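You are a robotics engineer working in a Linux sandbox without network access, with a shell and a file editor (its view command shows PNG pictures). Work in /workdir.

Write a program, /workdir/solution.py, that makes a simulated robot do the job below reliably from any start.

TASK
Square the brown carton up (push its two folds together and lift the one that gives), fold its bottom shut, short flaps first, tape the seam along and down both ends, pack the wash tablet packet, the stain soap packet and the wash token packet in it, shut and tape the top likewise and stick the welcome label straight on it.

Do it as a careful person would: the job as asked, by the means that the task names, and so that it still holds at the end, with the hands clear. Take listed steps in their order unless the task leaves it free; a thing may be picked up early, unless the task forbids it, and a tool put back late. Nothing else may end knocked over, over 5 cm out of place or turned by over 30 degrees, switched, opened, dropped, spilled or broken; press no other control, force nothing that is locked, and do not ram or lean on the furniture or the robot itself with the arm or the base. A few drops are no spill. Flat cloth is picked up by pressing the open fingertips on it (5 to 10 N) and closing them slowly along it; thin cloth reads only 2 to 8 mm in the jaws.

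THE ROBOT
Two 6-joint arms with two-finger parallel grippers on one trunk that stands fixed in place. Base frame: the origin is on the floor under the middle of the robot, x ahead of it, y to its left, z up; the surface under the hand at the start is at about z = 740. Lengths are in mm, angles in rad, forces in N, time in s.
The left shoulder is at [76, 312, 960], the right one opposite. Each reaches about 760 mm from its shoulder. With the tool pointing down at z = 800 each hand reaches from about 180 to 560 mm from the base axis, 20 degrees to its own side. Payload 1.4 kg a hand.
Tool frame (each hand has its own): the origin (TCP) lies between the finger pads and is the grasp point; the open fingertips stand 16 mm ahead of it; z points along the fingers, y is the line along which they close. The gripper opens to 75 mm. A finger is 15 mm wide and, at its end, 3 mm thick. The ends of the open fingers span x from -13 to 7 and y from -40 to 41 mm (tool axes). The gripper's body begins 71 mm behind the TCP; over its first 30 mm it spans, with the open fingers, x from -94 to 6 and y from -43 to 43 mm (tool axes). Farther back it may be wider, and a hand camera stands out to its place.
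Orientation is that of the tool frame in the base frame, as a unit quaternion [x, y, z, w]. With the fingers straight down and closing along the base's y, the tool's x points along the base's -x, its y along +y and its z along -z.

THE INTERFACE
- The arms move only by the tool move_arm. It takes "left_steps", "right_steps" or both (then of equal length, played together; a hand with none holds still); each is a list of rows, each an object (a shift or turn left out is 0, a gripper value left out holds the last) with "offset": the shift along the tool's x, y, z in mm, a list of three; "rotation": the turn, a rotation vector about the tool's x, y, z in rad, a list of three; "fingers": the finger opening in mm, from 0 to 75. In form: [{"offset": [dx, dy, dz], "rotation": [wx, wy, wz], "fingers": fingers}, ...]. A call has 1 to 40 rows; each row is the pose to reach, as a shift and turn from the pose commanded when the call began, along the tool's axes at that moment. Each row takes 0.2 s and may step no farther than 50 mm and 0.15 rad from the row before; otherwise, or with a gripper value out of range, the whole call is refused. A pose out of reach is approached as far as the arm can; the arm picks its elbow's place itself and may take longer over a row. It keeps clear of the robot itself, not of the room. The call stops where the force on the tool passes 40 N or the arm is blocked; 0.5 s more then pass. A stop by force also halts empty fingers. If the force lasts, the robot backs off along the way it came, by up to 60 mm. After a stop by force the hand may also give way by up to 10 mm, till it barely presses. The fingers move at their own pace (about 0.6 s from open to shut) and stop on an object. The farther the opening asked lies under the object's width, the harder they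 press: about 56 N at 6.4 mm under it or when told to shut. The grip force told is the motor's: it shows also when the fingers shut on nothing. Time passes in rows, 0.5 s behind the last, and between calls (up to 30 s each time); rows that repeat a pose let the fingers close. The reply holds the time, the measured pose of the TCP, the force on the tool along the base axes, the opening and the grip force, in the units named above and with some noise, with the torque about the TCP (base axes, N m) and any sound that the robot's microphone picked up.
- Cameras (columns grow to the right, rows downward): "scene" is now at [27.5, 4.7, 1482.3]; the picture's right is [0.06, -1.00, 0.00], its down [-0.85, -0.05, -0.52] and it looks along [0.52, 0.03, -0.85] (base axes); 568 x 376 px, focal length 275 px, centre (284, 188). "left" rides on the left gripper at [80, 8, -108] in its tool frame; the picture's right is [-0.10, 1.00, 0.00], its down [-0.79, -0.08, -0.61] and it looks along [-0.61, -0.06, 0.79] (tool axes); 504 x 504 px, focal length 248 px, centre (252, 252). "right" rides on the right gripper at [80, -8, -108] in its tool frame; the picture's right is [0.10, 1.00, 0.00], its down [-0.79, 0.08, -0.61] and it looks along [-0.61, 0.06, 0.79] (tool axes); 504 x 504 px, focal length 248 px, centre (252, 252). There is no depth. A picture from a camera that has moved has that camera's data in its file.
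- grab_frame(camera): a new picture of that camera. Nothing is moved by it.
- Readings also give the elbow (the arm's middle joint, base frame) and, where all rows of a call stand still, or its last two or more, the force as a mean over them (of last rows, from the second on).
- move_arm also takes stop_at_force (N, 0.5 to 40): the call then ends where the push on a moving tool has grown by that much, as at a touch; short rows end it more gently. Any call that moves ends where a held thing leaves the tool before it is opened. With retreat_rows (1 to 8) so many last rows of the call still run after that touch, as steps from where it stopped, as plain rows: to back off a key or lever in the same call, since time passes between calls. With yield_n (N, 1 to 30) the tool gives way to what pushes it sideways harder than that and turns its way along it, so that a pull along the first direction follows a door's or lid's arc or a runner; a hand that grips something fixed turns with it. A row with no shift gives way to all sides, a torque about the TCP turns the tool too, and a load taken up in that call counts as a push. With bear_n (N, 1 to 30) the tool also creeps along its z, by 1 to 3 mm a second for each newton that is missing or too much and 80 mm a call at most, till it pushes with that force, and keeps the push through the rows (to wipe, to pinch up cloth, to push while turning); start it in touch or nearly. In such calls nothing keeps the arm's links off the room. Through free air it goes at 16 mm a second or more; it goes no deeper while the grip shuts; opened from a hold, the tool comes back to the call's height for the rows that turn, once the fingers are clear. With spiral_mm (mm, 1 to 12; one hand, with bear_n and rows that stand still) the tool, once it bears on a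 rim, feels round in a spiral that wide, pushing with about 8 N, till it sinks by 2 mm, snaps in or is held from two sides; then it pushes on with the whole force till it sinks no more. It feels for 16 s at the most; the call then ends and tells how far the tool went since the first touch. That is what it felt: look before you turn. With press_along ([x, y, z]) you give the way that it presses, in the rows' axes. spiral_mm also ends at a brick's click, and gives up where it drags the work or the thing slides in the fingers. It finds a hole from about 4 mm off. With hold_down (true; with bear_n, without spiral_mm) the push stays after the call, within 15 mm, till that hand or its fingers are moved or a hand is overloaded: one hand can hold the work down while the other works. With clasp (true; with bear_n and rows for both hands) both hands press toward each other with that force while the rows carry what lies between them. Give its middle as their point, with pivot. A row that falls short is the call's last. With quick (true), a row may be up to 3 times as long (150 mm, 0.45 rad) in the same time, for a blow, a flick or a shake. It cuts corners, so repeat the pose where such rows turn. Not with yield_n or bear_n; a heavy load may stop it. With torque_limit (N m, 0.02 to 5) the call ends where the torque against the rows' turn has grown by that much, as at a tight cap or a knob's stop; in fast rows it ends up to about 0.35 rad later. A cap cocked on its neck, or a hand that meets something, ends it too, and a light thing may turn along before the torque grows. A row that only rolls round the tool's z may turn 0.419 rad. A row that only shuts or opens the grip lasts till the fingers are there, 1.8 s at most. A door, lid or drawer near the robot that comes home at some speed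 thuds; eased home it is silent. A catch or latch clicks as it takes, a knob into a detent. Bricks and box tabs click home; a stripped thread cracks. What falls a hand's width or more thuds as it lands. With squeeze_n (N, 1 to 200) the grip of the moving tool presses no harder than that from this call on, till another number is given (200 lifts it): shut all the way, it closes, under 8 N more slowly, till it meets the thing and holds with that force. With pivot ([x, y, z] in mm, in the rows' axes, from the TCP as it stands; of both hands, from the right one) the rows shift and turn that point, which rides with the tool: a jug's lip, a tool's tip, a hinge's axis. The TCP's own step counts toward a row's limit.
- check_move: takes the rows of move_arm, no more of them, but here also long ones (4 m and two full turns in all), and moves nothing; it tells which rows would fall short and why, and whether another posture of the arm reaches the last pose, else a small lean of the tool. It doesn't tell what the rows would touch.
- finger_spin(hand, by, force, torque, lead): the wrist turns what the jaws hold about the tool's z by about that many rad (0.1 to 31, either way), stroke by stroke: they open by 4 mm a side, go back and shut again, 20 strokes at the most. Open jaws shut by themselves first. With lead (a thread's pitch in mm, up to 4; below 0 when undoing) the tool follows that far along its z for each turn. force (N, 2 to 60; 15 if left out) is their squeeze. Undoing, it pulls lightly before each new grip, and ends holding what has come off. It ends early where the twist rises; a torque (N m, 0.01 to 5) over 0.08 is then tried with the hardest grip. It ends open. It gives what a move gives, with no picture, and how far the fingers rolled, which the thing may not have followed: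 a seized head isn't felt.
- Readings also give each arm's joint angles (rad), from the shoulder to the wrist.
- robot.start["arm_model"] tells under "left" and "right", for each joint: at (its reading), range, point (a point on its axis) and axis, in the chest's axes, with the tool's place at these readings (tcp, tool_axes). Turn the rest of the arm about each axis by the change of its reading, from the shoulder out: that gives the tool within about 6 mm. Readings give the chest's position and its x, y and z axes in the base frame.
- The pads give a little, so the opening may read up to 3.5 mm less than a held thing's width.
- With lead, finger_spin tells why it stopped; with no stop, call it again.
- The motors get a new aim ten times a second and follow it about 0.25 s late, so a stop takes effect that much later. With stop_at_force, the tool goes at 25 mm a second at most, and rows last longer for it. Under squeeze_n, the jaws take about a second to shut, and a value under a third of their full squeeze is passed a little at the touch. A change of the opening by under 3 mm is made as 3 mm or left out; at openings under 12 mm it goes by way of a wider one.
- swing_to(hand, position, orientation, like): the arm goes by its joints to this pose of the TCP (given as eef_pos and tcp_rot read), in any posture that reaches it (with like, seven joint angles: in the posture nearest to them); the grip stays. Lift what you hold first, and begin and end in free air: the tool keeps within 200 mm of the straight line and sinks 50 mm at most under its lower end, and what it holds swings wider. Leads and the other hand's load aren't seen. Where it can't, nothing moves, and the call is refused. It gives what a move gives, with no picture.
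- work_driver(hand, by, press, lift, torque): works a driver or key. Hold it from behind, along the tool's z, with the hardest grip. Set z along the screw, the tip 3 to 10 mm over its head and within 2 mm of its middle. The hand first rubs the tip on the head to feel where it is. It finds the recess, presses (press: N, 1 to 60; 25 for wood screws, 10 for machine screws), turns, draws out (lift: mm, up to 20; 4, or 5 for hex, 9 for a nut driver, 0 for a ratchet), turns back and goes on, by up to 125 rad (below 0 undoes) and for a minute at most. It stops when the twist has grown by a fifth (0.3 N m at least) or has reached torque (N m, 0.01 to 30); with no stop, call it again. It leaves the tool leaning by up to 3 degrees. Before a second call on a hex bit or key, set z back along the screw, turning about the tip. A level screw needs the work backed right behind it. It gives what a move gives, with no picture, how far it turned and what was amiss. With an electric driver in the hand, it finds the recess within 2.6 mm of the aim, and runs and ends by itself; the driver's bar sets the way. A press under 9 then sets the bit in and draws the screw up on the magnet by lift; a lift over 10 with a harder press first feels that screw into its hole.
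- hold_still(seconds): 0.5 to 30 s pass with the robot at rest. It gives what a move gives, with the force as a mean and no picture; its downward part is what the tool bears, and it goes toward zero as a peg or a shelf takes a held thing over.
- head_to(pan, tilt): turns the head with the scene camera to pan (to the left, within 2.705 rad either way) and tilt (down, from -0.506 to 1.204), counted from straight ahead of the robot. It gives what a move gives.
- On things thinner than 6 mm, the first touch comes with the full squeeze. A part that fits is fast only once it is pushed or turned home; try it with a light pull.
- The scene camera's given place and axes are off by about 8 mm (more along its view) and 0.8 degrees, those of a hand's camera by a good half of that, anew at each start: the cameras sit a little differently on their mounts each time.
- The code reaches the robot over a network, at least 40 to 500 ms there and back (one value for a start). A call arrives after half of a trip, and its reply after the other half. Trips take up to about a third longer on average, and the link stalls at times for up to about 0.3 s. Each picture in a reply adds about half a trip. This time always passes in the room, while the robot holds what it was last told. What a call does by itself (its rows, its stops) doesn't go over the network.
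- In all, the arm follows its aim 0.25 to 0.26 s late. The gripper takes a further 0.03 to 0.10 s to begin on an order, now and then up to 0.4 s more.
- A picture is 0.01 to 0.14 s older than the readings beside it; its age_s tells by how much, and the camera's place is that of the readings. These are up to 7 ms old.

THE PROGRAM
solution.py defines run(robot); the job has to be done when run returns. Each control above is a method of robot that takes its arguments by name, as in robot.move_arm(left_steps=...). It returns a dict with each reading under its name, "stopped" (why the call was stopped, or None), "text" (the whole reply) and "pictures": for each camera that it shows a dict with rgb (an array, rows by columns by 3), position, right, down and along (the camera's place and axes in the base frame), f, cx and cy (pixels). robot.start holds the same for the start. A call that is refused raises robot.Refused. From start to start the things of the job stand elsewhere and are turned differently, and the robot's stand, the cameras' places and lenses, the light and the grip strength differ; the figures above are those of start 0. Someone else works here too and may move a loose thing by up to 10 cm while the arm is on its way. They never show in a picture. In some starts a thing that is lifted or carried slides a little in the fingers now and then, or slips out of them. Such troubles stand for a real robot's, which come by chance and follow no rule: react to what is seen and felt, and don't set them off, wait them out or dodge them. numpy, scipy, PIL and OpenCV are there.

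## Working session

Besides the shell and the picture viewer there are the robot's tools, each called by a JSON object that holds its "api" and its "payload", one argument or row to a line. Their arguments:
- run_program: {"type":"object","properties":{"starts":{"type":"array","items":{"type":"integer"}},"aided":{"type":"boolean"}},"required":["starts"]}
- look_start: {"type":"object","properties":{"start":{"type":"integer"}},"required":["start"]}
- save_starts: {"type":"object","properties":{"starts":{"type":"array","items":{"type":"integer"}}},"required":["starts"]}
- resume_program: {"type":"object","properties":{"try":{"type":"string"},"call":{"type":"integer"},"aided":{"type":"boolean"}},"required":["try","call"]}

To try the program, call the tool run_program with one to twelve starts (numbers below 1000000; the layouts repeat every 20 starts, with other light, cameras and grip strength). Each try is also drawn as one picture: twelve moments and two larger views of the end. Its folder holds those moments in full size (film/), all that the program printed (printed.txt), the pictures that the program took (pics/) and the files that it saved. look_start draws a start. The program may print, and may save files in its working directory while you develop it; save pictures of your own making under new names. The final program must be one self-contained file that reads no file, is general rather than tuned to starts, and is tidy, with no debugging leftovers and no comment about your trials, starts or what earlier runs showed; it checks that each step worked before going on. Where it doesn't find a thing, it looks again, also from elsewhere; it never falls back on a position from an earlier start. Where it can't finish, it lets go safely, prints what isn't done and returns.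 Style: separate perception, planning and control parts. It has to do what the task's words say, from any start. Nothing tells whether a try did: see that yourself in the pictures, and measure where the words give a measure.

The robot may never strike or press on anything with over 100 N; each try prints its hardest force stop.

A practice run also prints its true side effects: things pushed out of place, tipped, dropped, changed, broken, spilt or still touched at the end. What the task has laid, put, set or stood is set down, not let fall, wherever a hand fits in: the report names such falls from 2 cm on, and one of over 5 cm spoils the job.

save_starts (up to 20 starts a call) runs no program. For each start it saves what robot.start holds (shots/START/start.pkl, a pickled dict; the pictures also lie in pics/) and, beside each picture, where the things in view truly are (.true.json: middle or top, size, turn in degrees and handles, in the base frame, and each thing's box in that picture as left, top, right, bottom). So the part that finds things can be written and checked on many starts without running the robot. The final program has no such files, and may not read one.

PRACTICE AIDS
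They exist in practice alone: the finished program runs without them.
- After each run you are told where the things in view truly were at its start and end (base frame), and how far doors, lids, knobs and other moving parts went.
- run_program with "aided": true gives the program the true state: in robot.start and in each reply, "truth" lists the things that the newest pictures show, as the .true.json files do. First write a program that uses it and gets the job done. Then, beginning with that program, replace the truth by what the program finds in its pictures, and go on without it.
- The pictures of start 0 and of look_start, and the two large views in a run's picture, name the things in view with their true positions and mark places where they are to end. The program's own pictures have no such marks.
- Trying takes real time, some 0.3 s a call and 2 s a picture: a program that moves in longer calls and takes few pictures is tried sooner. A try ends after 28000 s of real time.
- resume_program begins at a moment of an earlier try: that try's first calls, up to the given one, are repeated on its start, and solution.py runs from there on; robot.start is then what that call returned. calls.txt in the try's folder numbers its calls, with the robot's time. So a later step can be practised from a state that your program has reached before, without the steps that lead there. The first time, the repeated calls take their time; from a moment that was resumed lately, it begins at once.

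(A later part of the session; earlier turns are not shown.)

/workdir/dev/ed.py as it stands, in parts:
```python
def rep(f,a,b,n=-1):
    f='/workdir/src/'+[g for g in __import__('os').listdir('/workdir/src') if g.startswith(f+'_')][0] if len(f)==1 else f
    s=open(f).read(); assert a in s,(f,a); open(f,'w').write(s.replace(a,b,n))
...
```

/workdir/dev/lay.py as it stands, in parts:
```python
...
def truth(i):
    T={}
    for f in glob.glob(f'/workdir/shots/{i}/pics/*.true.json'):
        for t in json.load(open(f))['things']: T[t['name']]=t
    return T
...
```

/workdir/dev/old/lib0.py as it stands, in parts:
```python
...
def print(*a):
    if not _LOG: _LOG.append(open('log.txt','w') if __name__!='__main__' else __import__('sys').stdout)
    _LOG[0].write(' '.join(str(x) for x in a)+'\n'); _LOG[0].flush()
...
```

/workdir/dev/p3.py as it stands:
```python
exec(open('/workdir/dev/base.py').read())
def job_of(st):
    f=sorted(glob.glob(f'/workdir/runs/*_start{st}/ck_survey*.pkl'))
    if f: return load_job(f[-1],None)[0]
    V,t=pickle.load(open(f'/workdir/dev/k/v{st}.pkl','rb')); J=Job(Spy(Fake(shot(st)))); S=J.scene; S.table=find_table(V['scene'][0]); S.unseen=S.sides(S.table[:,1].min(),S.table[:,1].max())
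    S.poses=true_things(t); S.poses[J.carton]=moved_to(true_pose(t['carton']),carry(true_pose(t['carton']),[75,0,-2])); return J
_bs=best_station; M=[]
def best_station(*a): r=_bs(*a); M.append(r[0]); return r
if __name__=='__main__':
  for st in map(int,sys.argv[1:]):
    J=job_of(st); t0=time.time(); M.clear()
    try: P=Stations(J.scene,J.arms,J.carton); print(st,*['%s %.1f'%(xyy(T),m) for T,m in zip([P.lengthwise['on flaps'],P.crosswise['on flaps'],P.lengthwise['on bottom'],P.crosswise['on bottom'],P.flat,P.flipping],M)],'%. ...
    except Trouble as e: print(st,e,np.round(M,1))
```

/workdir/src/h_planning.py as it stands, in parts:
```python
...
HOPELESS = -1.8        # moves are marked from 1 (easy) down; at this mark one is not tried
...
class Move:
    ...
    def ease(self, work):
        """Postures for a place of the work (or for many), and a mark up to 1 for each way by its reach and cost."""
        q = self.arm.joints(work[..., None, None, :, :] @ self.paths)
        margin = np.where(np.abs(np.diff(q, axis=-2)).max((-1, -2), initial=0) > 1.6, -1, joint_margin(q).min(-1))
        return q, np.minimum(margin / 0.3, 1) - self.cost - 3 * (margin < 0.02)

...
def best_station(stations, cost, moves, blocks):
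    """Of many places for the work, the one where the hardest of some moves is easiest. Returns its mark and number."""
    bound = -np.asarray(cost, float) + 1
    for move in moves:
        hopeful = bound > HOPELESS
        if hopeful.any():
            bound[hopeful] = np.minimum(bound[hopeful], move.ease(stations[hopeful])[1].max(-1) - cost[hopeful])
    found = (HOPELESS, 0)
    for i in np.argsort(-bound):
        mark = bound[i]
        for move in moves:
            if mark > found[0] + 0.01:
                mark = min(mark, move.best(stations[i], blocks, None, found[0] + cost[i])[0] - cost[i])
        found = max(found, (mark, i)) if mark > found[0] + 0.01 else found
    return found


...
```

```bash
cd /workdir/dev/old; cat y0.py; echo ------; cat x6.py; echo -----; cat x5.py | head -60
```

```text
def turn_by_flap(A,hand,box,goal,side):
    way=blend(box,goal,np.linspace(0,1,7))
    G=np.array([shift(x,side*76.5,LONG_HINGE+FLAP-12)@turn(EY,t)@DOWN@turn(EZ,r) for x in(0,) for t in np.arange(-60,61,10)*DEG for r in(0,np.pi)])
    P=way[None]@G[:,None]
    i,m,c=choose(hand,P,0.3*(1+G[:,2,2]),hand_balls(hand,30),A.scene.blocks(['carton']),A.balls(OTHER[hand])); log('turn',i,m,c)
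    A.travel(hand,shift(0,0,50)@P[i,0],50); A.follow({hand:P[i,0]},12); A.settle({hand:P[i,0]}); A.grip(hand,0)
    A.follow({hand:shift(0,0,3)@P[i]},12,.08); A.settle({hand:P[i,-1]}); A.grip(hand,50); A.follow({hand:shift(0,0,50)@P[i,-1]})
def flap_touch(box,s,a,r,lean,F=0,roll=0):
    a=a*DEG; hand='left' if s>0 else 'right'
    T=box@shift(0,s*76.5,LONG_HINGE)@turn(EX,s*a)@shift(0,s*4.5,r)
    R=moved_to(box@turn(EX,-s*lean*DEG)@DOWN,place(T))@inv(TIP)
    return pressing(hand,R,-s*F*T[:3,1])
def gun_grip(beta,rev,x=-50): return frame([x,-18,-6],np.array([np.sin(beta*DEG),0,-np.cos(beta*DEG)]),rev*EX)
def gun_blocks(G): return [b.carried(G) for b in GUN_BLOCKS]
def take_gun(A,G,grip):
    T=G@grip; A.scene.things['gun']=gun_blocks(G)
    A.travel('right',shift(0,0,70)@T,60); A.follow({'right':T},12); A.settle({'right':T}); A.grip('right',0,squeeze_n=200)
    del A.scene.things['gun']; A.load['right']=carry_balls(inv(grip),GUN_BALLS)
def put_gun(A,G,grip):
    T=G@grip; A.follow({'right':shift(0,0,12)@T},10); A.settle({'right':shift(0,0,12)@T}); A.follow({'right':shift(0,0,-16)@A.aim['right']},4); A.follow({'right':T},4); A.grip('right',60); A.load['right']=np.zeros((0,4))
    A.follow({'right':shift(0,0,80)@T}); A.scene.things['gun']=gun_blocks(G)
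def true_gun(A,expect,pic='scene'):
    if STATE.get('dry'): return expect
    A.picture(pic)
    if 'red tape gun' not in A.robot.truth: A.picture('right')
    g=A.robot.truth['red tape gun']; log('GUN',g['centre'],g['yaw'],g['tilt']); return true_pose(A,'red tape gun')
def flap_push(box,s,a,r,lean,N=0,D=0,half=76.5,hinge=LONG_HINGE,off=4.):
    hand='left' if s>0 else 'right'
    T=box@shift(0,s*half,hinge)@turn(EX,s*a*DEG)@shift(0,s*off,r)
    R=moved_to(box@turn(EX,-s*lean*DEG)@turn(EY,-10*DEG)@DOWN,place(T))@inv(TIP)
    return pressing(hand,R,-s*N*T[:3,1]-D*T[:3,2])
def fold_one(A,box,s,half=76.5,hinge=LONG_HINGE,out=15):
    hand='left' if s>0 else 'right'; other=OTHER[hand]
    back=lambda gap:moved_to(box@turn(EX,s*50*DEG)@turn(EY,-10*DEG)@DOWN,carry(box,[0,-s*(half+3+gap),hinge-12]))@inv(TIP)
    push=lambda y,z,lean:moved_to(box@turn(EY,-out*DEG)@turn(EX,-s*lean*DEG)@DOWN@turn(EZ,s*np.pi/2),carry(box,[0,s*(half+y),hinge+z]))@inv(TIP)
    A.travel(other,back(28),0); A.travel(hand,push(65,55,5),0); A.follow({hand:push(40,52,5),other:back(3)},10)
    K=[(40,52,5),(-8,52,5),(-27,48,8),(-42,37,14),(-51,20,18),(-53,0,20)]
    log('left',A.trace({hand:[push(*k) for k in K]},{other:back(0)},watch=lambda:true_box(A,None)))
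    A.follow({other:back(30),hand:push(-53,4,20)},8)
    A.follow({hand:[push(*k) for k in((-50,25,20),(-32,55,20),(-5,85,20))]},10)
def lane_gun(lane,s,z,phi,y=0):
    """roller middle at (s,y,z) of the lane frame (x travel, origin on the top at its middle)"""
    p=phi*DEG; R=np.eye(4); R[:3,:3]=np.array([[-np.cos(p),0,-np.sin(p)],[-np.sin(p),0,np.cos(p)],[0,1,0]]).T
    return lane@shift(s,y,z)@R@shift(-ROLLER)
def gun_tool(lane,s,z,phi,grip,Fs=0,Fz=0,y=0):
    T=lane_gun(lane,s,z,phi,y)@grip
    return pressing('right',T,lane[:3,:3]@[Fs,0,Fz],carry(inv(grip),ROLLER))
def show_tape(A,pic=None):
    if pic: A.picture(pic)
    if STATE.get('dry'): return
    for k,v in A.robot.truth.items():
        if 'tape' in k or 'strip' in k: log('   T',k,{a:b for a,b in v.items() if a not in('name','box')})
def roller_at(A,lane,grip): return carry(inv(lane)@A.pose('right')@inv(grip),ROLLER)
def stroke(A,lane,grip,sag,s,z,phi,Fs=0,Fz=0,y=0,step=6):
    P=gun_tool(lane,s,z,phi,grip,Fs,Fz,y); A.follow({'right':tool_pose('right',joints_for('right',P)+sag)},step)
    G=inv(lane)@A.pose('right')@inv(grip); log('roller',carry(G,ROLLER),'phi %.0f'%(np.arctan2(-G[2,0],-G[0,0])/DEG),'cmd',s,z,phi,Fs,Fz); true_box(A,None)
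CAM_ALONG={'left':unit([-.61,-.06,.79]),'right':unit([-.61,.06,.79])}
def look_pose(A,hand,target,frm,dist=260,cone=20,below=12,opening=0):
    """tool pose whose camera sees the target from about the direction frm"""
    R,t=orientations(-unit(frm),cone*DEG); a=carry(turn(EY,below*DEG),CAM_ALONG[hand]); a=unit(CAM_ALONG[hand]+np.tan(below*DEG)*np.array([-.79,0,-.61]))
    C=frame(CAMERA_AT[hand],a,EX); P=moved_to(R,np.asarray(target)-dist*R[:,:3,2])@inv(C)
    i,m,c=choose(hand,P[:,None],t+.3*(1-np.abs(P[:,2,0]*0+1))+.4*np.abs(P[:,2,1]),A.tool_balls(hand,opening),A.scene.blocks(),A.balls(OTHER[hand]),room=50); log('look',m,c)
    return P[i]
def look(A,hand,target,frm,opening=0,**k):
    A.travel(hand,look_pose(A,hand,target,frm,opening=opening,**k),opening); return A.picture(hand)
GUN_WEIGHT=4.7
def gun_strain(q,grip,force):
    """joint offsets for the gun's weight and a force exerted by the roller"""
    T=tool_pose('right',q); axes,pts=joint_axes('right',q); G=T@inv(grip)
    tq=lambda p,f:np.sum(axes*np.cross(p-pts,f),-1)
    return (tq(carry(G,ROLLER),force)+tq(carry(G,[10,0,0]),GUN_WEIGHT*EZ))/JOINT_STIFFNESS
class Stroke:
    def __init__(s,A,lane,grip): s.A,s.lane,s.grip,s.trim=A,lane,grip,np.zeros(6)
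    def at(s): return roller_at(s.A,s.lane,s.grip)
    def go(s,p,phi,n=None,F=0,y=0,gain=.6,step=6,follow=True):
        """n: outward normal in (s,z)"""
        A=s.A; p=np.array([p[0],y,p[1]],float); f=np.zeros(3)
        if n is not None:
            n=unit([n[0],0,n[1]]); f=-F*n
            if follow: p=p+n*np.clip((s.at()-p)@n,-10,10)
        q=joints_for('right',lane_gun(s.lane,p[0],p[2],phi,p[1])@s.grip)
        A.follow({'right':tool_pose('right',q+gun_strain(q,s.grip,s.lane[:3,:3]@f)+s.trim)},step)
        r=s.at()
        if n is not None: p=p+n*((r-p)@n)
        e=joints_for('right',lane_gun(s.lane,p[0],p[2],phi,p[1])@s.grip)-A.joints('right'); s.trim=np.clip(s.trim+gain*e,-.12,.12)
        G=inv(s.lane)@A.pose('right')@inv(s.grip); log('roller',r,'phi %.0f'%(np.arctan2(-G[2,0],-G[0,0])/DEG),'cmd',p,phi,F,'trim',s.trim/DEG); true_box(A,None)
------
def turn_by_flap(A,hand,box,goal,side):
    way=blend(box,goal,np.linspace(0,1,7))
    G=np.array([shift(x,side*76.5,LONG_HINGE+FLAP-12)@turn(EY,t)@DOWN@turn(EZ,r) for x in(0,) for t in np.arange(-60,61,10)*DEG for r in(0,np.pi)])
    P=way[None]@G[:,None]
    i,m,c=choose(hand,P,0.3*(1+G[:,2,2]),hand_balls(hand,30),A.scene.blocks(['carton']),A.balls(OTHER[hand])); log('turn',i,m,c)
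    A.travel(hand,shift(0,0,50)@P[i,0],50); A.follow({hand:P[i,0]},12); A.settle({hand:P[i,0]}); A.grip(hand,0)
    A.follow({hand:shift(0,0,3)@P[i]},12,.08); A.settle({hand:P[i,-1]}); A.grip(hand,50); A.follow({hand:shift(0,0,50)@P[i,-1]})
def flap_touch(box,s,a,r,lean,F=0,roll=0):
    a=a*DEG; hand='left' if s>0 else 'right'
    T=box@shift(0,s*76.5,LONG_HINGE)@turn(EX,s*a)@shift(0,s*4.5,r)
    R=moved_to(box@turn(EX,-s*lean*DEG)@DOWN,place(T))@inv(TIP)
    return pressing(hand,R,-s*F*T[:3,1])
def gun_grip(beta,rev,x=-50): return frame([x,-18,-6],np.array([np.sin(beta*DEG),0,-np.cos(beta*DEG)]),rev*EX)
def gun_blocks(G): return [b.carried(G) for b in GUN_BLOCKS]
def take_gun(A,G,grip):
    T=G@grip; A.scene.things['gun']=gun_blocks(G)
    A.travel('right',shift(0,0,70)@T,60); A.follow({'right':T},12); A.settle({'right':T}); A.grip('right',0,squeeze_n=200)
    del A.scene.things['gun']; A.load['right']=carry_balls(inv(grip),GUN_BALLS)
def put_gun(A,G,grip):
    T=G@grip; A.follow({'right':shift(0,0,12)@T},10); A.settle({'right':shift(0,0,12)@T}); A.follow({'right':shift(0,0,-16)@A.aim['right']},4); A.follow({'right':T},4); A.grip('right',60); A.load['right']=np.zeros((0,4))
    A.follow({'right':shift(0,0,80)@T}); A.scene.things['gun']=gun_blocks(G)
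def true_gun(A,expect,pic='scene'):
    if STATE.get('dry'): return expect
    A.picture(pic)
    if 'red tape gun' not in A.robot.truth: A.picture('right')
    g=A.robot.truth['red tape gun']; log('GUN',g['centre'],g['yaw'],g['tilt']); return true_pose(A,'red tape gun')
def flap_push(box,s,a,r,lean,N=0,D=0,half=76.5,hinge=LONG_HINGE,off=4.):
    hand='left' if s>0 else 'right'
    T=box@shift(0,s*half,hinge)@turn(EX,s*a*DEG)@shift(0,s*off,r)
    R=moved_to(box@turn(EX,-s*lean*DEG)@turn(EY,-10*DEG)@DOWN,place(T))@inv(TIP)
    return pressing(hand,R,-s*N*T[:3,1]-D*T[:3,2])
def fold_one(A,box,s,half=76.5,hinge=LONG_HINGE,out=15):
    hand='left' if s>0 else 'right'; other=OTHER[hand]
    back=lambda gap:moved_to(box@turn(EX,s*50*DEG)@turn(EY,-10*DEG)@DOWN,carry(box,[0,-s*(half+3+gap),hinge-12]))@inv(TIP)
    push=lambda y,z,lean:moved_to(box@turn(EY,-out*DEG)@turn(EX,-s*lean*DEG)@DOWN@turn(EZ,s*np.pi/2),carry(box,[0,s*(half+y),hinge+z]))@inv(TIP)
    A.travel(other,back(28),0); A.travel(hand,push(65,55,5),0); A.follow({hand:push(40,52,5),other:back(3)},10)
    K=[(40,52,5),(-8,52,5),(-27,48,8),(-42,37,14),(-51,20,18),(-53,0,20)]
    log('left',A.trace({hand:[push(*k) for k in K]},{other:back(0)},watch=lambda:true_box(A,None)))
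    A.follow({other:back(30),hand:push(-53,4,20)},8)
    A.follow({hand:[push(*k) for k in((-50,25,20),(-32,55,20),(-5,85,20))]},10)
def lane_gun(lane,s,z,phi,y=0):
    """roller middle at (s,y,z) of the lane frame (x travel, origin on the top at its middle)"""
    p=phi*DEG; R=np.eye(4); R[:3,:3]=np.array([[-np.cos(p),0,-np.sin(p)],[-np.sin(p),0,np.cos(p)],[0,1,0]]).T
    return lane@shift(s,y,z)@R@shift(-ROLLER)
def gun_tool(lane,s,z,phi,grip,Fs=0,Fz=0,y=0):
    T=lane_gun(lane,s,z,phi,y)@grip
    return pressing('right',T,lane[:3,:3]@[Fs,0,Fz],carry(inv(grip),ROLLER))
def show_tape(A,pic=None):
    if pic: A.picture(pic)
    if STATE.get('dry'): return
    for k,v in A.robot.truth.items():
        if 'tape' in k or 'strip' in k: log('   T',k,{a:b for a,b in v.items() if a not in('name','box')})
def roller_at(A,lane,grip): return carry(inv(lane)@A.pose('right')@inv(grip),ROLLER)
def stroke(A,lane,grip,sag,s,z,phi,Fs=0,Fz=0,y=0,step=6):
    P=gun_tool(lane,s,z,phi,grip,Fs,Fz,y); A.follow({'right':tool_pose('right',joints_for('right',P)+sag)},step)
    G=inv(lane)@A.pose('right')@inv(grip); log('roller',carry(G,ROLLER),'phi %.0f'%(np.arctan2(-G[2,0],-G[0,0])/DEG),'cmd',s,z,phi,Fs,Fz); true_box(A,None)
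CAM_ALONG={'left':unit([-.61,-.06,.79]),'right':unit([-.61,.06,.79])}
def look_pose(A,hand,target,frm,dist=260,cone=20,below=12,opening=0):
    """tool pose whose camera sees the target from about the direction frm"""
    R,t=orientations(-unit(frm),cone*DEG); a=carry(turn(EY,below*DEG),CAM_ALONG[hand]); a=unit(CAM_ALONG[hand]+np.tan(below*DEG)*np.array([-.79,0,-.61]))
    C=frame(CAMERA_AT[hand],a,EX); P=moved_to(R,np.asarray(target)-dist*R[:,:3,2])@inv(C)
    i,m,c=choose(hand,P[:,None],t+.3*(1-np.abs(P[:,2,0]*0+1))+.4*np.abs(P[:,2,1]),A.tool_balls(hand,opening),A.scene.blocks(),A.balls(OTHER[hand]),room=50); log('look',m,c)
    return P[i]
def look(A,hand,target,frm,opening=0,**k):
    A.travel(hand,look_pose(A,hand,target,frm,opening=opening,**k),opening); return A.picture(hand)
GUN_WEIGHT=4.7
def gun_strain(q,grip,force):
    """joint offsets for the gun's weight and a force exerted by the roller"""
    T=tool_pose('right',q); axes,pts=joint_axes('right',q); G=T@inv(grip)
    tq=lambda p,f:np.sum(axes*np.cross(p-pts,f),-1)
    return (tq(carry(G,ROLLER),force)+tq(carry(G,[10,0,0]),GUN_WEIGHT*EZ))/JOINT_STIFFNESS
class Stroke:
    def __init__(s,A,lane,grip): s.A,s.lane,s.grip,s.trim=A,lane,grip,np.zeros(6)
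    def at(s): return roller_at(s.A,s.lane,s.grip)
    def go(s,p,phi,n=None,F=0,y=0,gain=.6,step=6,follow=True):
        """n: outward normal in (s,z)"""
        A=s.A; p=np.array([p[0],y,p[1]],float); f=np.zeros(3)
        if n is not None:
            n=unit([n[0],0,n[1]]); f=-F*n
            if follow: p=p+n*np.clip((s.at()-p)@n,-10,10)
        q=joints_for('right',lane_gun(s.lane,p[0],p[2],phi,p[1])@s.grip)
        A.follow({'right':tool_pose('right',q+gun_strain(q,s.grip,s.lane[:3,:3]@f)+s.trim)},step)
        r=s.at()
        if n is not None: p=p+n*((r-p)@n)
        e=joints_for('right',lane_gun(s.lane,p[0],p[2],phi,p[1])@s.grip)-A.joints('right'); s.trim=np.clip(s.trim+gain*e,-.12,.12)
        G=inv(s.lane)@A.pose('right')@inv(s.grip); log('roller',r,'phi %.0f'%(np.arctan2(-G[2,0],-G[0,0])/DEG),'cmd',p,phi,F,'trim',s.trim/DEG); true_box(A,None)
def run(robot):
    A=begin(robot); grip=STATE['grip']; L0=STATE['lane']; lane=shift(3,8,4)@L0
    S=Stroke(A,lane,grip); S.trim=np.array([.1,0,.5,-.9,-.3,-.3])*DEG
    S.go((112,14),40,(0,1),4); S.go((130,5),39,gain=.5)
    for i in range(4):
        S.go((136,-16),38,gain=.7)
        if S.at()[2]<-11: break
    S.go((128,-14),38,(1,0),4,follow=False)
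    for z in(-24,-36,-48): S.go((128,z),38,(1,0),4)
    save(A,trim=S.trim)
    for p in(44,50,56,62,68): S.go((128,-48),p,(1,0),4)
    S.go((160,-40),55); S.go((165,10),55); S.go((165,30),55,y=60);  A.picture('scene'); save(A)
    A.follow({'left':shift(0,0,30)@A.pose('left')})
    look(A,'left',carry(lane,[110,0,-20]),[-.6,.8,.4],dist=260,opening=75)
if __name__=='__main__': dry(run,'051*/save_213.pkl',8,(0,22))
-----
def turn_by_flap(A,hand,box,goal,side):
    way=blend(box,goal,np.linspace(0,1,7))
    G=np.array([shift(x,side*76.5,LONG_HINGE+FLAP-12)@turn(EY,t)@DOWN@turn(EZ,r) for x in(0,) for t in np.arange(-60,61,10)*DEG for r in(0,np.pi)])
    P=way[None]@G[:,None]
    i,m,c=choose(hand,P,0.3*(1+G[:,2,2]),hand_balls(hand,30),A.scene.blocks(['carton']),A.balls(OTHER[hand])); log('turn',i,m,c)
    A.travel(hand,shift(0,0,50)@P[i,0],50); A.follow({hand:P[i,0]},12); A.settle({hand:P[i,0]}); A.grip(hand,0)
    A.follow({hand:shift(0,0,3)@P[i]},12,.08); A.settle({hand:P[i,-1]}); A.grip(hand,50); A.follow({hand:shift(0,0,50)@P[i,-1]})
def flap_touch(box,s,a,r,lean,F=0,roll=0):
    a=a*DEG; hand='left' if s>0 else 'right'
    T=box@shift(0,s*76.5,LONG_HINGE)@turn(EX,s*a)@shift(0,s*4.5,r)
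    R=moved_to(box@turn(EX,-s*lean*DEG)@DOWN,place(T))@inv(TIP)
    return pressing(hand,R,-s*F*T[:3,1])
def gun_grip(beta,rev,x=-50): return frame([x,-18,-6],np.array([np.sin(beta*DEG),0,-np.cos(beta*DEG)]),rev*EX)
def gun_blocks(G): return [b.carried(G) for b in GUN_BLOCKS]
def take_gun(A,G,grip):
    T=G@grip; A.scene.things['gun']=gun_blocks(G)
    A.travel('right',shift(0,0,70)@T,60); A.follow({'right':T},12); A.settle({'right':T}); A.grip('right',0,squeeze_n=200)
    del A.scene.things['gun']; A.load['right']=carry_balls(inv(grip),GUN_BALLS)
def put_gun(A,G,grip):
    T=G@grip; A.follow({'right':shift(0,0,12)@T},10); A.settle({'right':shift(0,0,12)@T}); A.follow({'right':shift(0,0,-16)@A.aim['right']},4); A.follow({'right':T},4); A.grip('right',60); A.load['right']=np.zeros((0,4))
    A.follow({'right':shift(0,0,80)@T}); A.scene.things['gun']=gun_blocks(G)
def true_gun(A,expect,pic='scene'):
    if STATE.get('dry'): return expect
    A.picture(pic)
    if 'red tape gun' not in A.robot.truth: A.picture('right')
    g=A.robot.truth['red tape gun']; log('GUN',g['centre'],g['yaw'],g['tilt']); return true_pose(A,'red tape gun')
def flap_push(box,s,a,r,lean,N=0,D=0,half=76.5,hinge=LONG_HINGE,off=4.):
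    hand='left' if s>0 else 'right'
    T=box@shift(0,s*half,hinge)@turn(EX,s*a*DEG)@shift(0,s*off,r)
    R=moved_to(box@turn(EX,-s*lean*DEG)@turn(EY,-10*DEG)@DOWN,place(T))@inv(TIP)
    return pressing(hand,R,-s*N*T[:3,1]-D*T[:3,2])
def fold_one(A,box,s,half=76.5,hinge=LONG_HINGE,out=15):
    hand='left' if s>0 else 'right'; other=OTHER[hand]
    back=lambda gap:moved_to(box@turn(EX,s*50*DEG)@turn(EY,-10*DEG)@DOWN,carry(box,[0,-s*(half+3+gap),hinge-12]))@inv(TIP)
    push=lambda y,z,lean:moved_to(box@turn(EY,-out*DEG)@turn(EX,-s*lean*DEG)@DOWN@turn(EZ,s*np.pi/2),carry(box,[0,s*(half+y),hinge+z]))@inv(TIP)
    A.travel(other,back(28),0); A.travel(hand,push(65,55,5),0); A.follow({hand:push(40,52,5),other:back(3)},10)
    K=[(40,52,5),(-8,52,5),(-27,48,8),(-42,37,14),(-51,20,18),(-53,0,20)]
    log('left',A.trace({hand:[push(*k) for k in K]},{other:back(0)},watch=lambda:true_box(A,None)))
    A.follow({other:back(30),hand:push(-53,4,20)},8)
    A.follow({hand:[push(*k) for k in((-50,25,20),(-32,55,20),(-5,85,20))]},10)
def run(robot):
    A=begin(robot); box=STATE['box']; true_scene(A)
    fold_one(A,shift(0,5,0)@box,1); box=facing(upright(true_box(A,expect=box)),0); A.scene.things['carton']=carton_blocks(box,upper=(0,90*DEG))[:2*3]+carton_blocks(box,upper=(0,90*DEG))[6:]
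    A.scene.things['carton'][1]=carton_blocks(box,upper=(48*DEG,90*DEG))[1]
    fold_one(A,shift(0,5,0)@box,-1)
    box=facing(upright(true_box(A,expect=box)),0); A.scene.things['carton']=carton_blocks(box,upper=(48*DEG,90*DEG))
    A.travel('left',shift(330,380,1020)@turn(EY,-.5)@DOWN,0); save(A,box=box)
    G0=flat_pose(504,-388,769,-2*DEG); G1=flat_pose(400,-410,769,-95*DEG)
    g=gun_grip(15,-1); take_gun(A,G0,g); A.follow({'right':shift(0,0,50)@G0@g},10); A.travel('right',shift(0,0,50)@G1@g,step=20); put_gun(A,G1,g)
    G1=true_gun(A,G1); g=gun_grip(0,1); take_gun(A,G1,g); A.follow({'right':shift(0,0,100)@G1@g},10); true_gun(A,G1); save(A,grip=g)
if __name__=='__main__': dry(run,'034*/save_102.pkl',8)
```

View /workdir/start0/pics/000_scene.png

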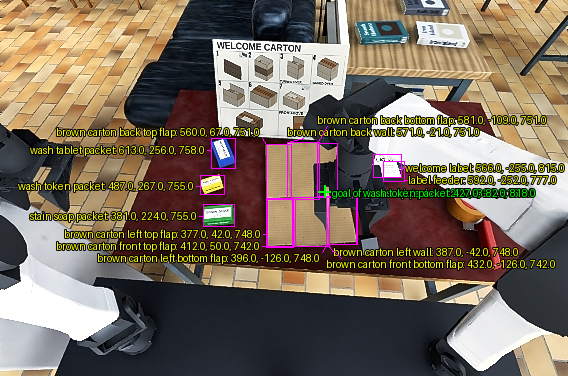

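```bash
cd /workdir/dev/old; sed -n '/^def run/,$p' x7.py; ls /workdir/runs | tail -22; for r in 049 050 051; do echo == $r; ls /workdir/runs/$r*; done | head -40
```

```text
def run(robot):
    A=begin(robot); true_scene(A); rng=np.random.default_rng(1); D=[]
    def shot(c):
        p=A.picture(c); r=A.robot.last
        D.append(dict(cam=c,pic=p,truth=r.get('truth'),read={k:v for k,v in r.items() if k not in('pictures','truth','text','arm_model')},aim=dict(A.aim)))
    A.scene.things['low']=[Block(shift(500,0,780),(600,1400,90))]
    home={h:tool_pose(h,[-0.9,-.3,1.2,.6,1.57,0]) for h in HANDS}
    for h in HANDS: A.travel(h,home[h],75)
    shot('scene')
    for h in HANDS:
        n=0
        while n<16:
            q=rng.uniform([-.3,-.6,.8,-1.2,.7,-1.8],[1.3,.9,2.4,1.45,2.5,1.8]); T=tool_pose(h,q)
            C=T@frame(CAMERA_AT[h],unit(CAM_ALONG[h]+.3*np.array([-.79,0,-.61])*-1),EX)
            d=np.array([480,60*SIDE[h],740])-place(C)
            if unit(d)@C[:3,2]<.95 or not 230<np.linalg.norm(d)<480: continue
            if clearance(arm_balls(h,q,A.tool_balls(h)),A.scene.blocks(),A.balls(OTHER[h]))<40: continue
            A.travel(h,T); shot(h); n+=1
            if n%4==0:
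                for sg in(1,-1):
                    A.follow({h:tool_pose(h,q+sg*.06)}); A.follow({h:T}); shot(h)
        A.travel(h,home[h])
    for p,t in((0,1.1),(-.5,1.0),(.5,.9)):
        A.reply=A.robot.head_to(pan=p,tilt=t); shot('scene')
    pickle.dump(D,open('data.pkl','wb'))
if __name__=='__main__': dry(run,'051*/save_213.pkl',8,(0,22))
047_start8
048_start8
049_start8
050_start8
051_start8
052_start8
053_start8
054_start12
054_start3
054_start8
055_start0
055_start1
055_start2
055_start3
055_start4
055_start5
055_start6
055_start7
055_start8
055_start9
056_start10
056_start12
== 049
calls.txt
film
film.png
log.txt
pics
printed.txt
save_254.pkl
solution.py
== 050
calls.txt
film
film.png
log.txt
pics
printed.txt
save_209.pkl
save_222.pkl
solution.py
== 051
calls.txt
film
film.png
log.txt
pics
printed.txt
save_213.pkl
save_221.pkl
save_237.pkl
solution.py
```

```bash
cd /workdir/dev; cat lay.py; python3 - <<E
import lay
t=lay.truth(0)
for k,v in t.items(): print(k,{a:b for a,b in v.items() if a not in ('box','name')})
E
```

```text
import json,glob,pickle,numpy as np,cv2
def truth(i):
    T={}
    for f in glob.glob(f'/workdir/shots/{i}/pics/*.true.json'):
        for t in json.load(open(f))['things']: T[t['name']]=t
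    return T
if __name__=='__main__':
  tiles=[]
  for i in range(20):
    s=pickle.load(open(f'/workdir/shots/{i}/start.pkl','rb')); P=s['pictures']['scene']
    k=4.; W,H=int(1500/k),int(900/k)
    Y,X=np.meshgrid(750-np.arange(W)*k,1000-np.arange(H)*k)
    D=np.dstack([X,Y,X*0+742])-P['position']; z=D@P['along']
    u=(D@P['right'])/z*P['f']+P['cx']; v=(D@P['down'])/z*P['f']+P['cy']
    im=cv2.remap(np.ascontiguousarray(P['rgb'][...,::-1]),u.astype('f4'),v.astype('f4'),cv2.INTER_LINEAR)
    px=lambda p:(int((750-p[1])/k),int((1000-p[0])/k))
    for n,t in truth(i).items():
        if 'size' not in t or 'centre' not in t: continue
        a=np.radians(t['yaw']); ex=np.array([np.cos(a),np.sin(a)]); ey=np.array([-ex[1],ex[0]]); c=np.array(t['centre'][:2]); sx,sy=t['size'][:2]
        if n=='brown carton': c=c+75*ex; sx,sy=370,250
        cv2.polylines(im,[np.array([px(c+ex*sx/2*a+ey*sy/2*b) for a,b in[(1,1),(1,-1),(-1,-1),(-1,1)]])],True,(0,255,255),1)
    cv2.drawMarker(im,px([400,0]),(0,255,0),0,10); cv2.putText(im,str(i),(5,20),0,0.7,(255,0,255),2)
    tiles.append(im)
  cv2.imwrite('/tmp/a.png',np.vstack([np.hstack(tiles[r*4:r*4+4]) for r in range(5)]))
brown carton {'centre': [422.0, -38.0, 742.0], 'size': [220.0, 101.0, 4.0], 'yaw': 7.0, 'tilt': 0, 'foot_top_z': [740.0, 743.0]}
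wash tablet packet {'centre': [613.0, 256.0, 758.0], 'size': [88.0, 54.0, 36.0], 'yaw': -152.0, 'tilt': 0, 'foot_top_z': [740.0, 776.0]}
brown carton inside {'top': [427.0, -82.0, 818.0], 'size': [208.0, 138.0], 'yaw': 7.0}
stain soap packet {'centre': [381.0, 224.0, 755.0], 'size': [84.0, 50.0, 30.0], 'yaw': -80.0, 'tilt': 0, 'foot_top_z': [740.0, 770.0]}
wash token packet {'centre': [487.0, 267.0, 755.0], 'size': [62.0, 34.0, 30.0], 'yaw': -64.0, 'tilt': 0, 'foot_top_z': [740.0, 770.0]}
welcome label {'centre': [566.0, -255.0, 815.0], 'size': [76.0, 114.0, 0.0], 'yaw': -84.0, 'tilt': 0, 'foot_top_z': [814.0, 816.0]}
brown carton left wall {'centre': [387.0, -42.0, 748.0], 'moves': 'turns', 'axis': [0.11, -0.99, 0.0], 'pivot': [461.0, -34.0, 749.0], 'now': 2.0, 'shut_open': [90.0, 0.0]}
brown carton left bottom flap {'centre': [396.0, -126.0, 748.0], 'handles': [[424.0, -153.0, 749.0]], 'moves': 'turns', 'axis': [0.99, 0.11, 0.03], 'pivot': [392.0, -89.0, 748.0], 'now': 0.0, 'shut_open': [90.0, 0.0]}
brown carton front bottom flap {'centre': [432.0, -126.0, 742.0], 'handles': [[400.0, -160.0, 742.0]], 'moves': 'turns', 'axis': [-0.99, -0.11, 0.0], 'pivot': [427.0, -88.0, 742.0], 'now': 0.0, 'shut_open': [90.0, 0.0]}
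brown carton left top flap {'centre': [377.0, 42.0, 748.0], 'handles': [[374.0, 72.0, 748.0]], 'moves': 'turns', 'axis': [-0.99, -0.11, -0.03], 'pivot': [381.0, 4.0, 748.0], 'now': 0.0, 'shut_open': [90.0, 0.0]}
brown carton front top flap {'centre': [412.0, 50.0, 742.0], 'handles': [[408.0, 80.0, 742.0]], 'moves': 'turns', 'axis': [0.99, 0.11, 0.0], 'pivot': [416.0, 12.0, 742.0], 'now': 0.0, 'shut_open': [90.0, 0.0]}
brown carton back wall {'centre': [571.0, -21.0, 751.0], 'moves': 'turns', 'axis': [0.11, -0.99, 0.0], 'pivot': [680.0, -9.0, 749.0], 'now': 178.0, 'shut_open': [90.0, 0.0]}
brown carton back bottom flap {'centre': [581.0, -109.0, 751.0], 'handles': [[619.0, -135.0, 751.0]], 'moves': 'turns', 'axis': [0.99, 0.11, 0.0], 'pivot': [576.0, -71.0, 751.0], 'now': 0.0, 'shut_open': [90.0, 0.0]}
brown carton back top flap {'centre': [560.0, 67.0, 751.0], 'handles': [[557.0, 97.0, 751.0]], 'moves': 'turns', 'axis': [-0.99, -0.11, 0.0], 'pivot': [565.0, 29.0, 751.0], 'now': 0.0, 'shut_open': [90.0, 0.0]}
label feeder {'centre': [592.0, -252.0, 777.0], 'size': [120.0, 118.0, 75.0], 'yaw': -84.0, 'tilt': 0, 'foot_top_z': [740.0, 815.0]}
brown carton right top flap {'centre': [596.0, 67.0, 744.0], 'handles': [[592.0, 97.0, 744.0]], 'moves': 'turns', 'axis': [0.99, 0.11, 0.03], 'pivot': [600.0, 29.0, 744.0], 'now': -0.0, 'shut_open': [90.0, 0.0]}
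```

```bash
cd /workdir/runs; for r in 050 051; do echo == $r; sed -n '/^def run/,$p' $r*/solution.py; done; grep -E "roller|BOX" 051*/log.txt | cut -c1-150 | head -70; cd /workdir/dev; python3 lay.py
```

```text
== 050
def run(robot):
    A=begin(robot); grip=STATE['grip']; L0=STATE['lane']; lane=shift(3,8,4)@L0; sag=STATE['sag']
    go=lambda *a,**k:stroke(A,lane,grip,sag,*a,**k)
    go(0,14,75,0,-6)
    look(A,'left',carry(lane,[10,0,30]),[-.1,1,.15],dist=260,opening=75); save(A)
    for p in(85,95,105,115):
        go(10,14+(p-85)*.5,p,0,-6); A.picture('left')
    go(10,60,100); A.picture('left'); go(30,70,80); A.picture('left'); A.picture('scene'); save(A)
if __name__=='__main__': dry(run,'044*/save_206.pkl',8,(0,22))
== 051
def run(robot):
    A=begin(robot); grip=STATE['grip']; L0=STATE['lane']; lane=shift(3,8,4)@L0
    S=Stroke(A,lane,grip)
    hold=lambda z,F=0:pressing('left',moved_to(L0@turn(EX,-30*DEG)@turn(EZ,np.pi/2)@DOWN,carry(L0,[0,-62,z]))@inv(TIP),[0,0,-F])
    hold=lambda z,F=0:pressing('left',moved_to(L0@turn(EX,20*DEG)@turn(EZ,np.pi)@DOWN,carry(L0,[-10,-62,z]))@inv(TIP),[0,0,-F])
    for s,p in((20,65),(45,55),(70,50),(90,45)): S.go((s,14),p,(0,1),5)
    A.travel('left',hold(40),0); A.follow({'left':hold(3)},8); A.follow({'left':hold(3,12)},6); save(A)
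    S.go((108,14),40,(0,1),5)
    for a in(25,50,75): S.go((110+14*np.sin(a*DEG),-2+14*np.cos(a*DEG)),39,(np.sin(a*DEG),np.cos(a*DEG)),4)
    for z in(-12,-28,-45): S.go((127,z),38,(1,0),4)
    A.picture('left'); save(A,trim=S.trim)
    for p in(44,50,56,62,68): S.go((127+max(0,p-45)*.5,-45),p,(1,0),4); A.picture('left')
    S.go((160,-40),55); A.picture('left'); S.go((165,10),55); A.picture('left'); S.go((165,60),55); A.picture('scene'); save(A)
if __name__=='__main__': dry(run,'044*/save_206.pkl',8,(0,22))
roller [21.5  1.8 14.7] phi 66 cmd [20.   0.  14.7] 65 5 trim [ 0.   0.2  0.2 -0.6 -0.4 -0.2]
BOX [394.9  19.6 866.4] yaw 178.8 Z [  -0.    0. -100.] W 87 BB=90 FB=90 RB=91 
roller [45.5 -0.4 13.5] phi 55 cmd [45.   0.  13.5] 55 5 trim [-0.   0.1  0.4 -0.8 -0.4 -0.3]
BOX [394.9  19.6 866.4] yaw 178.8 Z [  -0.    0. -100.] W 87 BB=90 FB=90 RB=91 
roller [69.4 -0.  13.4] phi 50 cmd [70.   0.  13.4] 50 5 trim [ 0.1  0.1  0.4 -0.8 -0.3 -0.3]
BOX [394.8  19.6 866.4] yaw 178.8 Z [  -0.    0. -100.] W 87 BB=90 FB=90 RB=91 
roller [90.2 -0.5 12.7] phi 45 cmd [90.   0.  12.7] 45 5 trim [ 0.1 -0.   0.5 -0.9 -0.3 -0.3]
BOX [394.8  19.6 866.4] yaw 178.8 Z [  -0.    0. -100.] W 87 BB=90 FB=90 RB=91 
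roller [107.5  -0.   12.3] phi 40 cmd [108.    0.   12.3] 40 5 trim [-0.1 -0.1  0.6 -0.9 -0.6 -0.3]
BOX [394.8  19.6 866.4] yaw 178.8 Z [  -0.    0. -100.] W 87 BB=90 FB=90 RB=91 
roller [107.9   1.4  13.3] phi 38 cmd [115.5   0.    9.8] 39 4 trim [ 0.1 -0.3  0.3 -0.  -1.   0.4]
BOX [394.9  19.6 866.4] yaw 178.8 Z [  -0.    0. -100.] W 87 BB=90 FB=90 RB=91 
roller [104.    4.7  13.4] phi 37 cmd [114.1   0.    1.4] 39 4 trim [-0.1  0.1  0.7 -0.3 -2.6  1.5]
BOX [394.9  19.6 866.4] yaw 178.8 Z [  -0.    0. -100.] W 87 BB=90 FB=90 RB=91 
roller [99.2  2.  14.7] phi 36 cmd [104.1   0.   -3.6] 39 4 trim [-1.6  1.2  0.7 -0.3 -5.2  2.8]
BOX [394.9  19.6 866.4] yaw 178.8 Z [  -0.    0. -100.] W 87 BB=90 FB=90 RB=91 
roller [97.8 -5.2 14.4] phi 35 cmd [ 97.8   0.  -12. ] 38 4 trim [-3.9  2.5  0.5  0.9 -6.9  4.1]
BOX [394.9  19.6 866.4] yaw 178.8 Z [  -0.    0. -100.] W 87 BB=90 FB=90 RB=91 
roller [ 86.7 -10.5  13.3] phi 33 cmd [ 86.7   0.  -28. ] 38 4 trim [-6.6  4.3  0.3  2.7 -6.9  5.6]
BOX [394.9  19.6 866.4] yaw 178.8 Z [  -0.    0. -100.] W 87 BB=90 FB=90 RB=91 
roller [66.7 -8.5 11.7] phi 31 cmd [ 66.7   0.  -45. ] 38 4 trim [-6.9  6.9 -0.4  5.6 -6.9  6.9]
BOX [394.9  19.6 866.4] yaw 178.8 Z [  -0.    0. -100.] W 87 BB=90 FB=90 RB=91 
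roller [54.1 -9.7 11. ] phi 36 cmd [ 54.1   0.  -45. ] 44 4 trim [-6.9  6.9 -1.8  6.9 -6.9  6.9]
BOX [394.9  19.5 866.4] yaw 178.7 Z [  -0.    0. -100.] W 87 BB=90 FB=90 LB=93 RB=91 
roller [ 51.  -10.7  12.1] phi 42 cmd [ 51.   0. -45.] 50 4 trim [-6.9  6.9 -2.9  6.9 -6.9  6.9]
BOX [394.9  19.5 866.4] yaw 178.6 Z [  -0.    0. -100.] W 87 BB=90 FB=90 LB=93 RB=91 
roller [ 49.5 -10.4  12.4] phi 48 cmd [ 49.5   0.  -45. ] 56 4 trim [-6.9  6.9 -4.3  6.9 -6.9  6.9]
BOX [394.9  19.5 866.4] yaw 178.6 Z [  -0.    0. -100.] W 87 BB=90 FB=90 LB=93 RB=91 
roller [ 48.6 -10.   13.8] phi 54 cmd [ 48.6   0.  -45. ] 62 4 trim [-6.9  6.9 -5.8  6.9 -6.9  6.9]
BOX [394.9  19.5 866.4] yaw 178.6 Z [  -0.    0. -100.] W 87 BB=90 FB=90 LB=93 RB=91 
roller [ 47.4 -11.   14.6] phi 60 cmd [ 47.4   0.  -45. ] 68 4 trim [-6.9  6.9 -6.9  6.9 -6.9  6.9]
BOX [394.9  19.7 866.4] yaw 178.6 Z [  -0.    0. -100.] W 87 BB=90 FB=90 LB=93 RB=91 
roller [157.5   2.  -51.5] phi 63 cmd [160.   0. -40.] 55 0 trim [-3.   3.  -2.3  3.1 -3.   3.6]
BOX [394.9  19.7 866.4] yaw 178.6 Z [  -0.    0. -100.] W 87 BB=90 FB=90 LB=93 RB=91 
roller [170.1   1.9  -1.2] phi 59 cmd [165.   0.  10.] 55 0 trim [-1.4  1.3 -0.9  2.  -1.4  1.5]
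BOX [394.9  19.7 866.4] yaw 178.6 Z [  -0.    0. -100.] W 87 BB=90 FB=90 LB=93 RB=91 
roller [166.    2.5  54.3] phi 57 cmd [165.   0.  60.] 55 0 trim [-0.8  0.7 -0.3  1.2 -0.9  0.8]
BOX [394.9  19.7 866.4] yaw 178.6 Z [  -0.    0. -100.] W 87 BB=90 FB=90 LB=93 RB=91 
```

View /tmp/a.png

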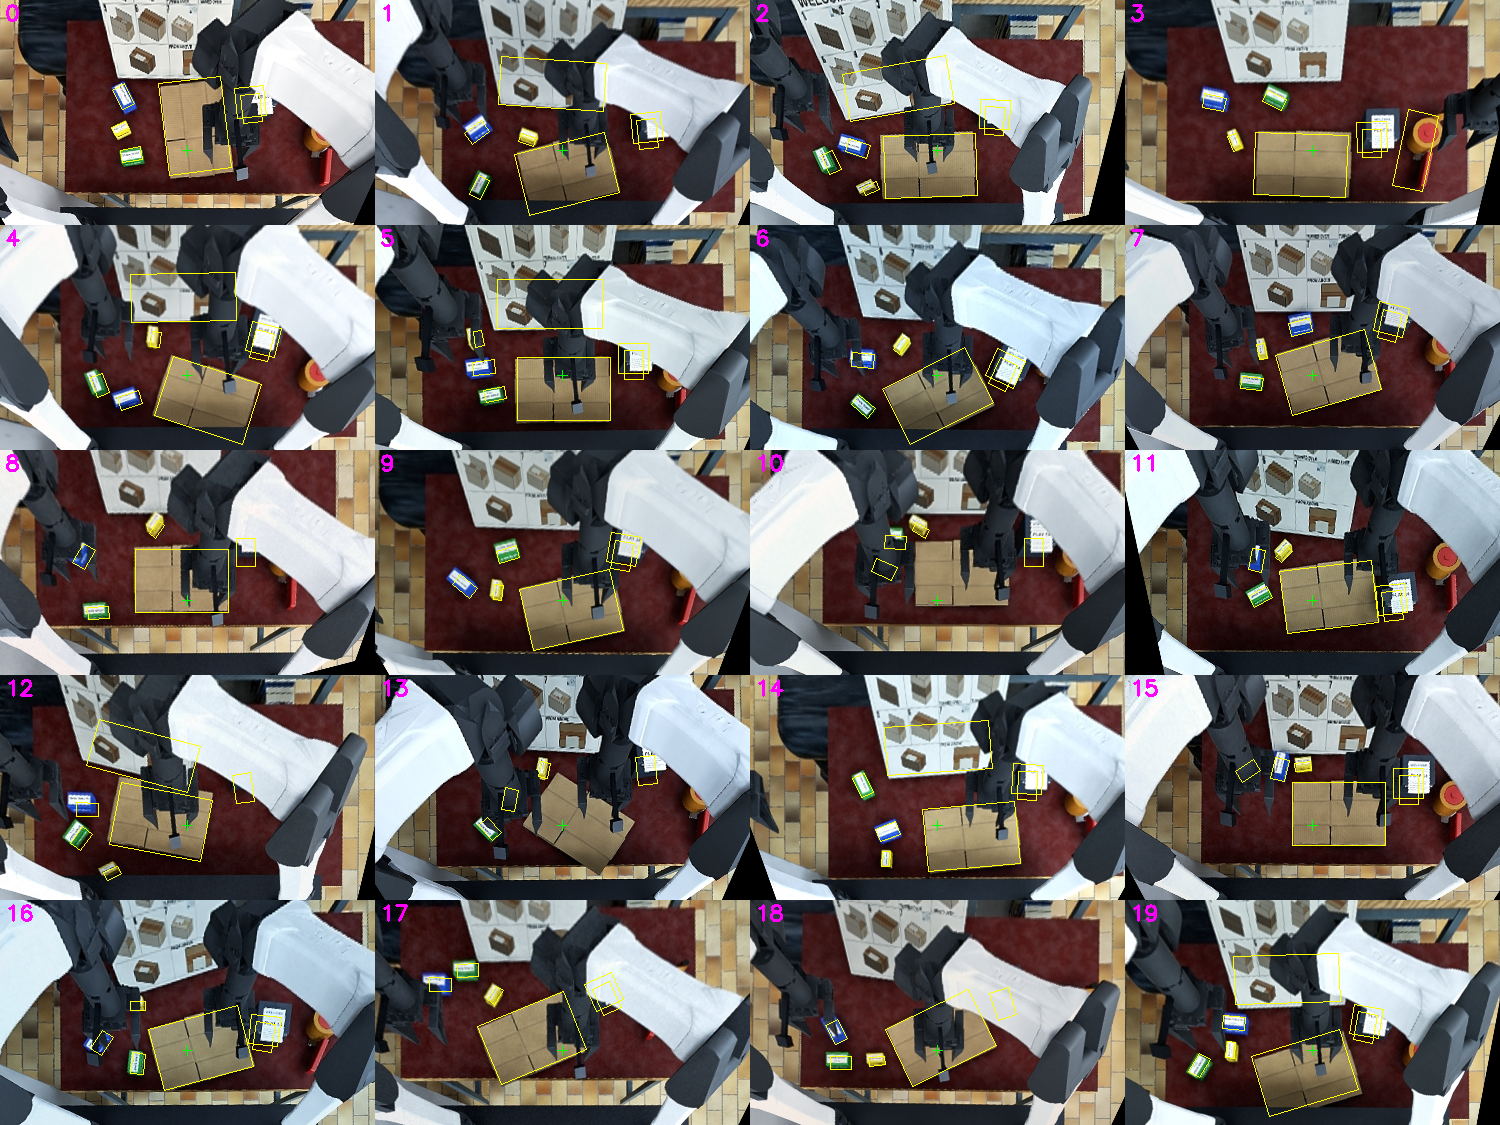

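```bash
cd /workdir/runs; for r in 043 044; do echo == $r; sed -n '/^def run/,$p' $r*/solution.py; done; grep -E "roller|BOX" 044*/log.txt | cut -c1-130 | head -44
```

```text
== 043
def run(robot):
    A=begin(robot); grip=STATE['grip']; lane=shift(3,8,4)@STATE['lane']; sag=np.array([.1,-2,-1.1,-2.1,-.5,-1.2])*DEG
    hold=lambda s,z,F=0:pressing('left',moved_to(STATE['lane']@turn(EY,20*DEG)@turn(EZ,np.pi)@DOWN,carry(STATE['lane'],[s,0,z]))@inv(TIP),[0,0,-F])
    go=lambda *a,**k:stroke(A,lane,grip,sag,*a,**k)
    T=gun_tool(lane,-150,-50,95,grip); A.follow({'right':T},10)
    go(-140,-50,95); go(-127,-50,95); go(-127,-50,95,3); go(-127,-20,95,3,2); go(-127,5,95,2,2); go(-124,18,90,1,2); go(-105,20,85,2,1); A.picture('left')
    go(-95,14,80,2,-3); go(-70,14,80,3,-5); go(-40,14,80,3,-5); A.picture('left'); save(A,sag=sag)
    A.follow({'left':hold(80,5,3)},5); true_box(A,None); A.follow({'left':hold(80,60)},8); true_box(A,'left'); save(A)
    go(0,14,75,3,-6); A.picture('left'); A.picture('scene')
if __name__=='__main__': dry(run,'041*/save_187.pkl',8,(50,22))
== 044
def run(robot):
    A=begin(robot); grip=STATE['grip']; lane=shift(3,8,4)@STATE['lane']; sag=STATE['sag']
    log('gap',ball_gap(arm_balls('left',A.joints('left'),hand_balls('left',50)),arm_balls('right',A.joints('right'),hand_balls('right',22))))
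    go=lambda *a,**k:stroke(A,lane,grip,sag,*a,**k)
    go(-50,14,80,0,-5)
    T=A.pose('left'); A.follow({'left':shift(-15,10,5)@T},6);A.follow({'left':shift(-60,60,50)@T},10); true_box(A,'left')
    look(A,'left',carry(lane,[90,0,0]),[-.3,1,.35],dist=280); save(A)
    go(20,14,65,1,-6); go(70,14,50,1,-6); A.picture('left'); go(100,14,45,1,-6); A.picture('left'); save(A)
    go(135,14,45,1,0); A.picture('left'); go(165,14,45,1,0); A.picture('left'); A.picture('scene'); save(A)
if __name__=='__main__': dry(run,'043*/save_200.pkl',8,(50,22))
roller [-29.2   2.6  15.2] phi 83 cmd -50 14 80 0 -5
BOX [394.7  16.8 866.3] yaw 178.6 Z [  -0.    0. -100.] W 87 BB=90 FB=90 FT=-2 RB=91 
BOX [394.7  18.8 866.4] yaw 178.6 Z [  -0.    0. -100.] W 87 BB=90 FB=90 RB=91 
roller [33.8  2.7 13.4] phi 67 cmd 20 14 65 1 -6
BOX [394.8  19.6 866.4] yaw 178.8 Z [  -0.    0. -100.] W 87 BB=90 FB=90 RB=91 
roller [80.2  3.  11.5] phi 51 cmd 70 14 50 1 -6
BOX [394.8  19.6 866.5] yaw 178.8 Z [  -0.    0. -100.] W 87 BB=90 FB=90 RB=91 
roller [109.6   2.5  11.2] phi 46 cmd 100 14 45 1 -6
BOX [393.6  19.7 867.6] yaw 178.5 Z [   1.    0. -100.] W 87 BB=90 FB=90 RB=91 
roller [153.5   9.9  -9.4] phi 48 cmd 135 14 45 1 0
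BOX [394.6  19.7 866.4] yaw 178.4 Z [  -0.    0. -100.] W 87 BB=90 FB=90 RB=91 
roller [179.6   6.5   0.6] phi 47 cmd 165 14 45 1 0
BOX [394.6  19.7 866.4] yaw 178.4 Z [  -0.    0. -100.] W 87 BB=90 FB=90 RB=91 
```

```bash
cd /workdir/dev; cat ed.py; python3 - <<'E'
from ed import *
rep('h','''        hopeful = bound > HOPELESS
        if hopeful.any():
            bound[hopeful] = np.minimum(bound[hopeful], move.ease(stations[hopeful])[1].max(-1) - cost[hopeful])
''','''        hopeful = np.flatnonzero(bound > HOPELESS)
        for some in np.array_split(hopeful, 1 + len(hopeful) * move.paths[..., 0, 0].size // 100000) if len(hopeful) else []:
            bound[some] = np.minimum(bound[some], move.ease(stations[some])[1].max(-1) - cost[some])
''')
E
/usr/bin/time -v python3 p3.py 5 6 7 8 9 2>&1 | egrep "^[0-9]|Maximum res"
```

```text
def rep(f,a,b,n=-1):
    f='/workdir/src/'+[g for g in __import__('os').listdir('/workdir/src') if g.startswith(f+'_')][0] if len(f)==1 else f
    s=open(f).read(); assert a in s,(f,a); open(f,'w').write(s.replace(a,b,n))
def cut(f,a,b,new):
    f='/workdir/src/'+[g for g in __import__('os').listdir('/workdir/src') if g.startswith(f+'_')][0] if len(f)==1 else f
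    s=open(f).read(); i=s.index(a); j=s.index(b,i+1) if b else len(s); open(f,'w').write(s[:i]+new+s[j:])
```

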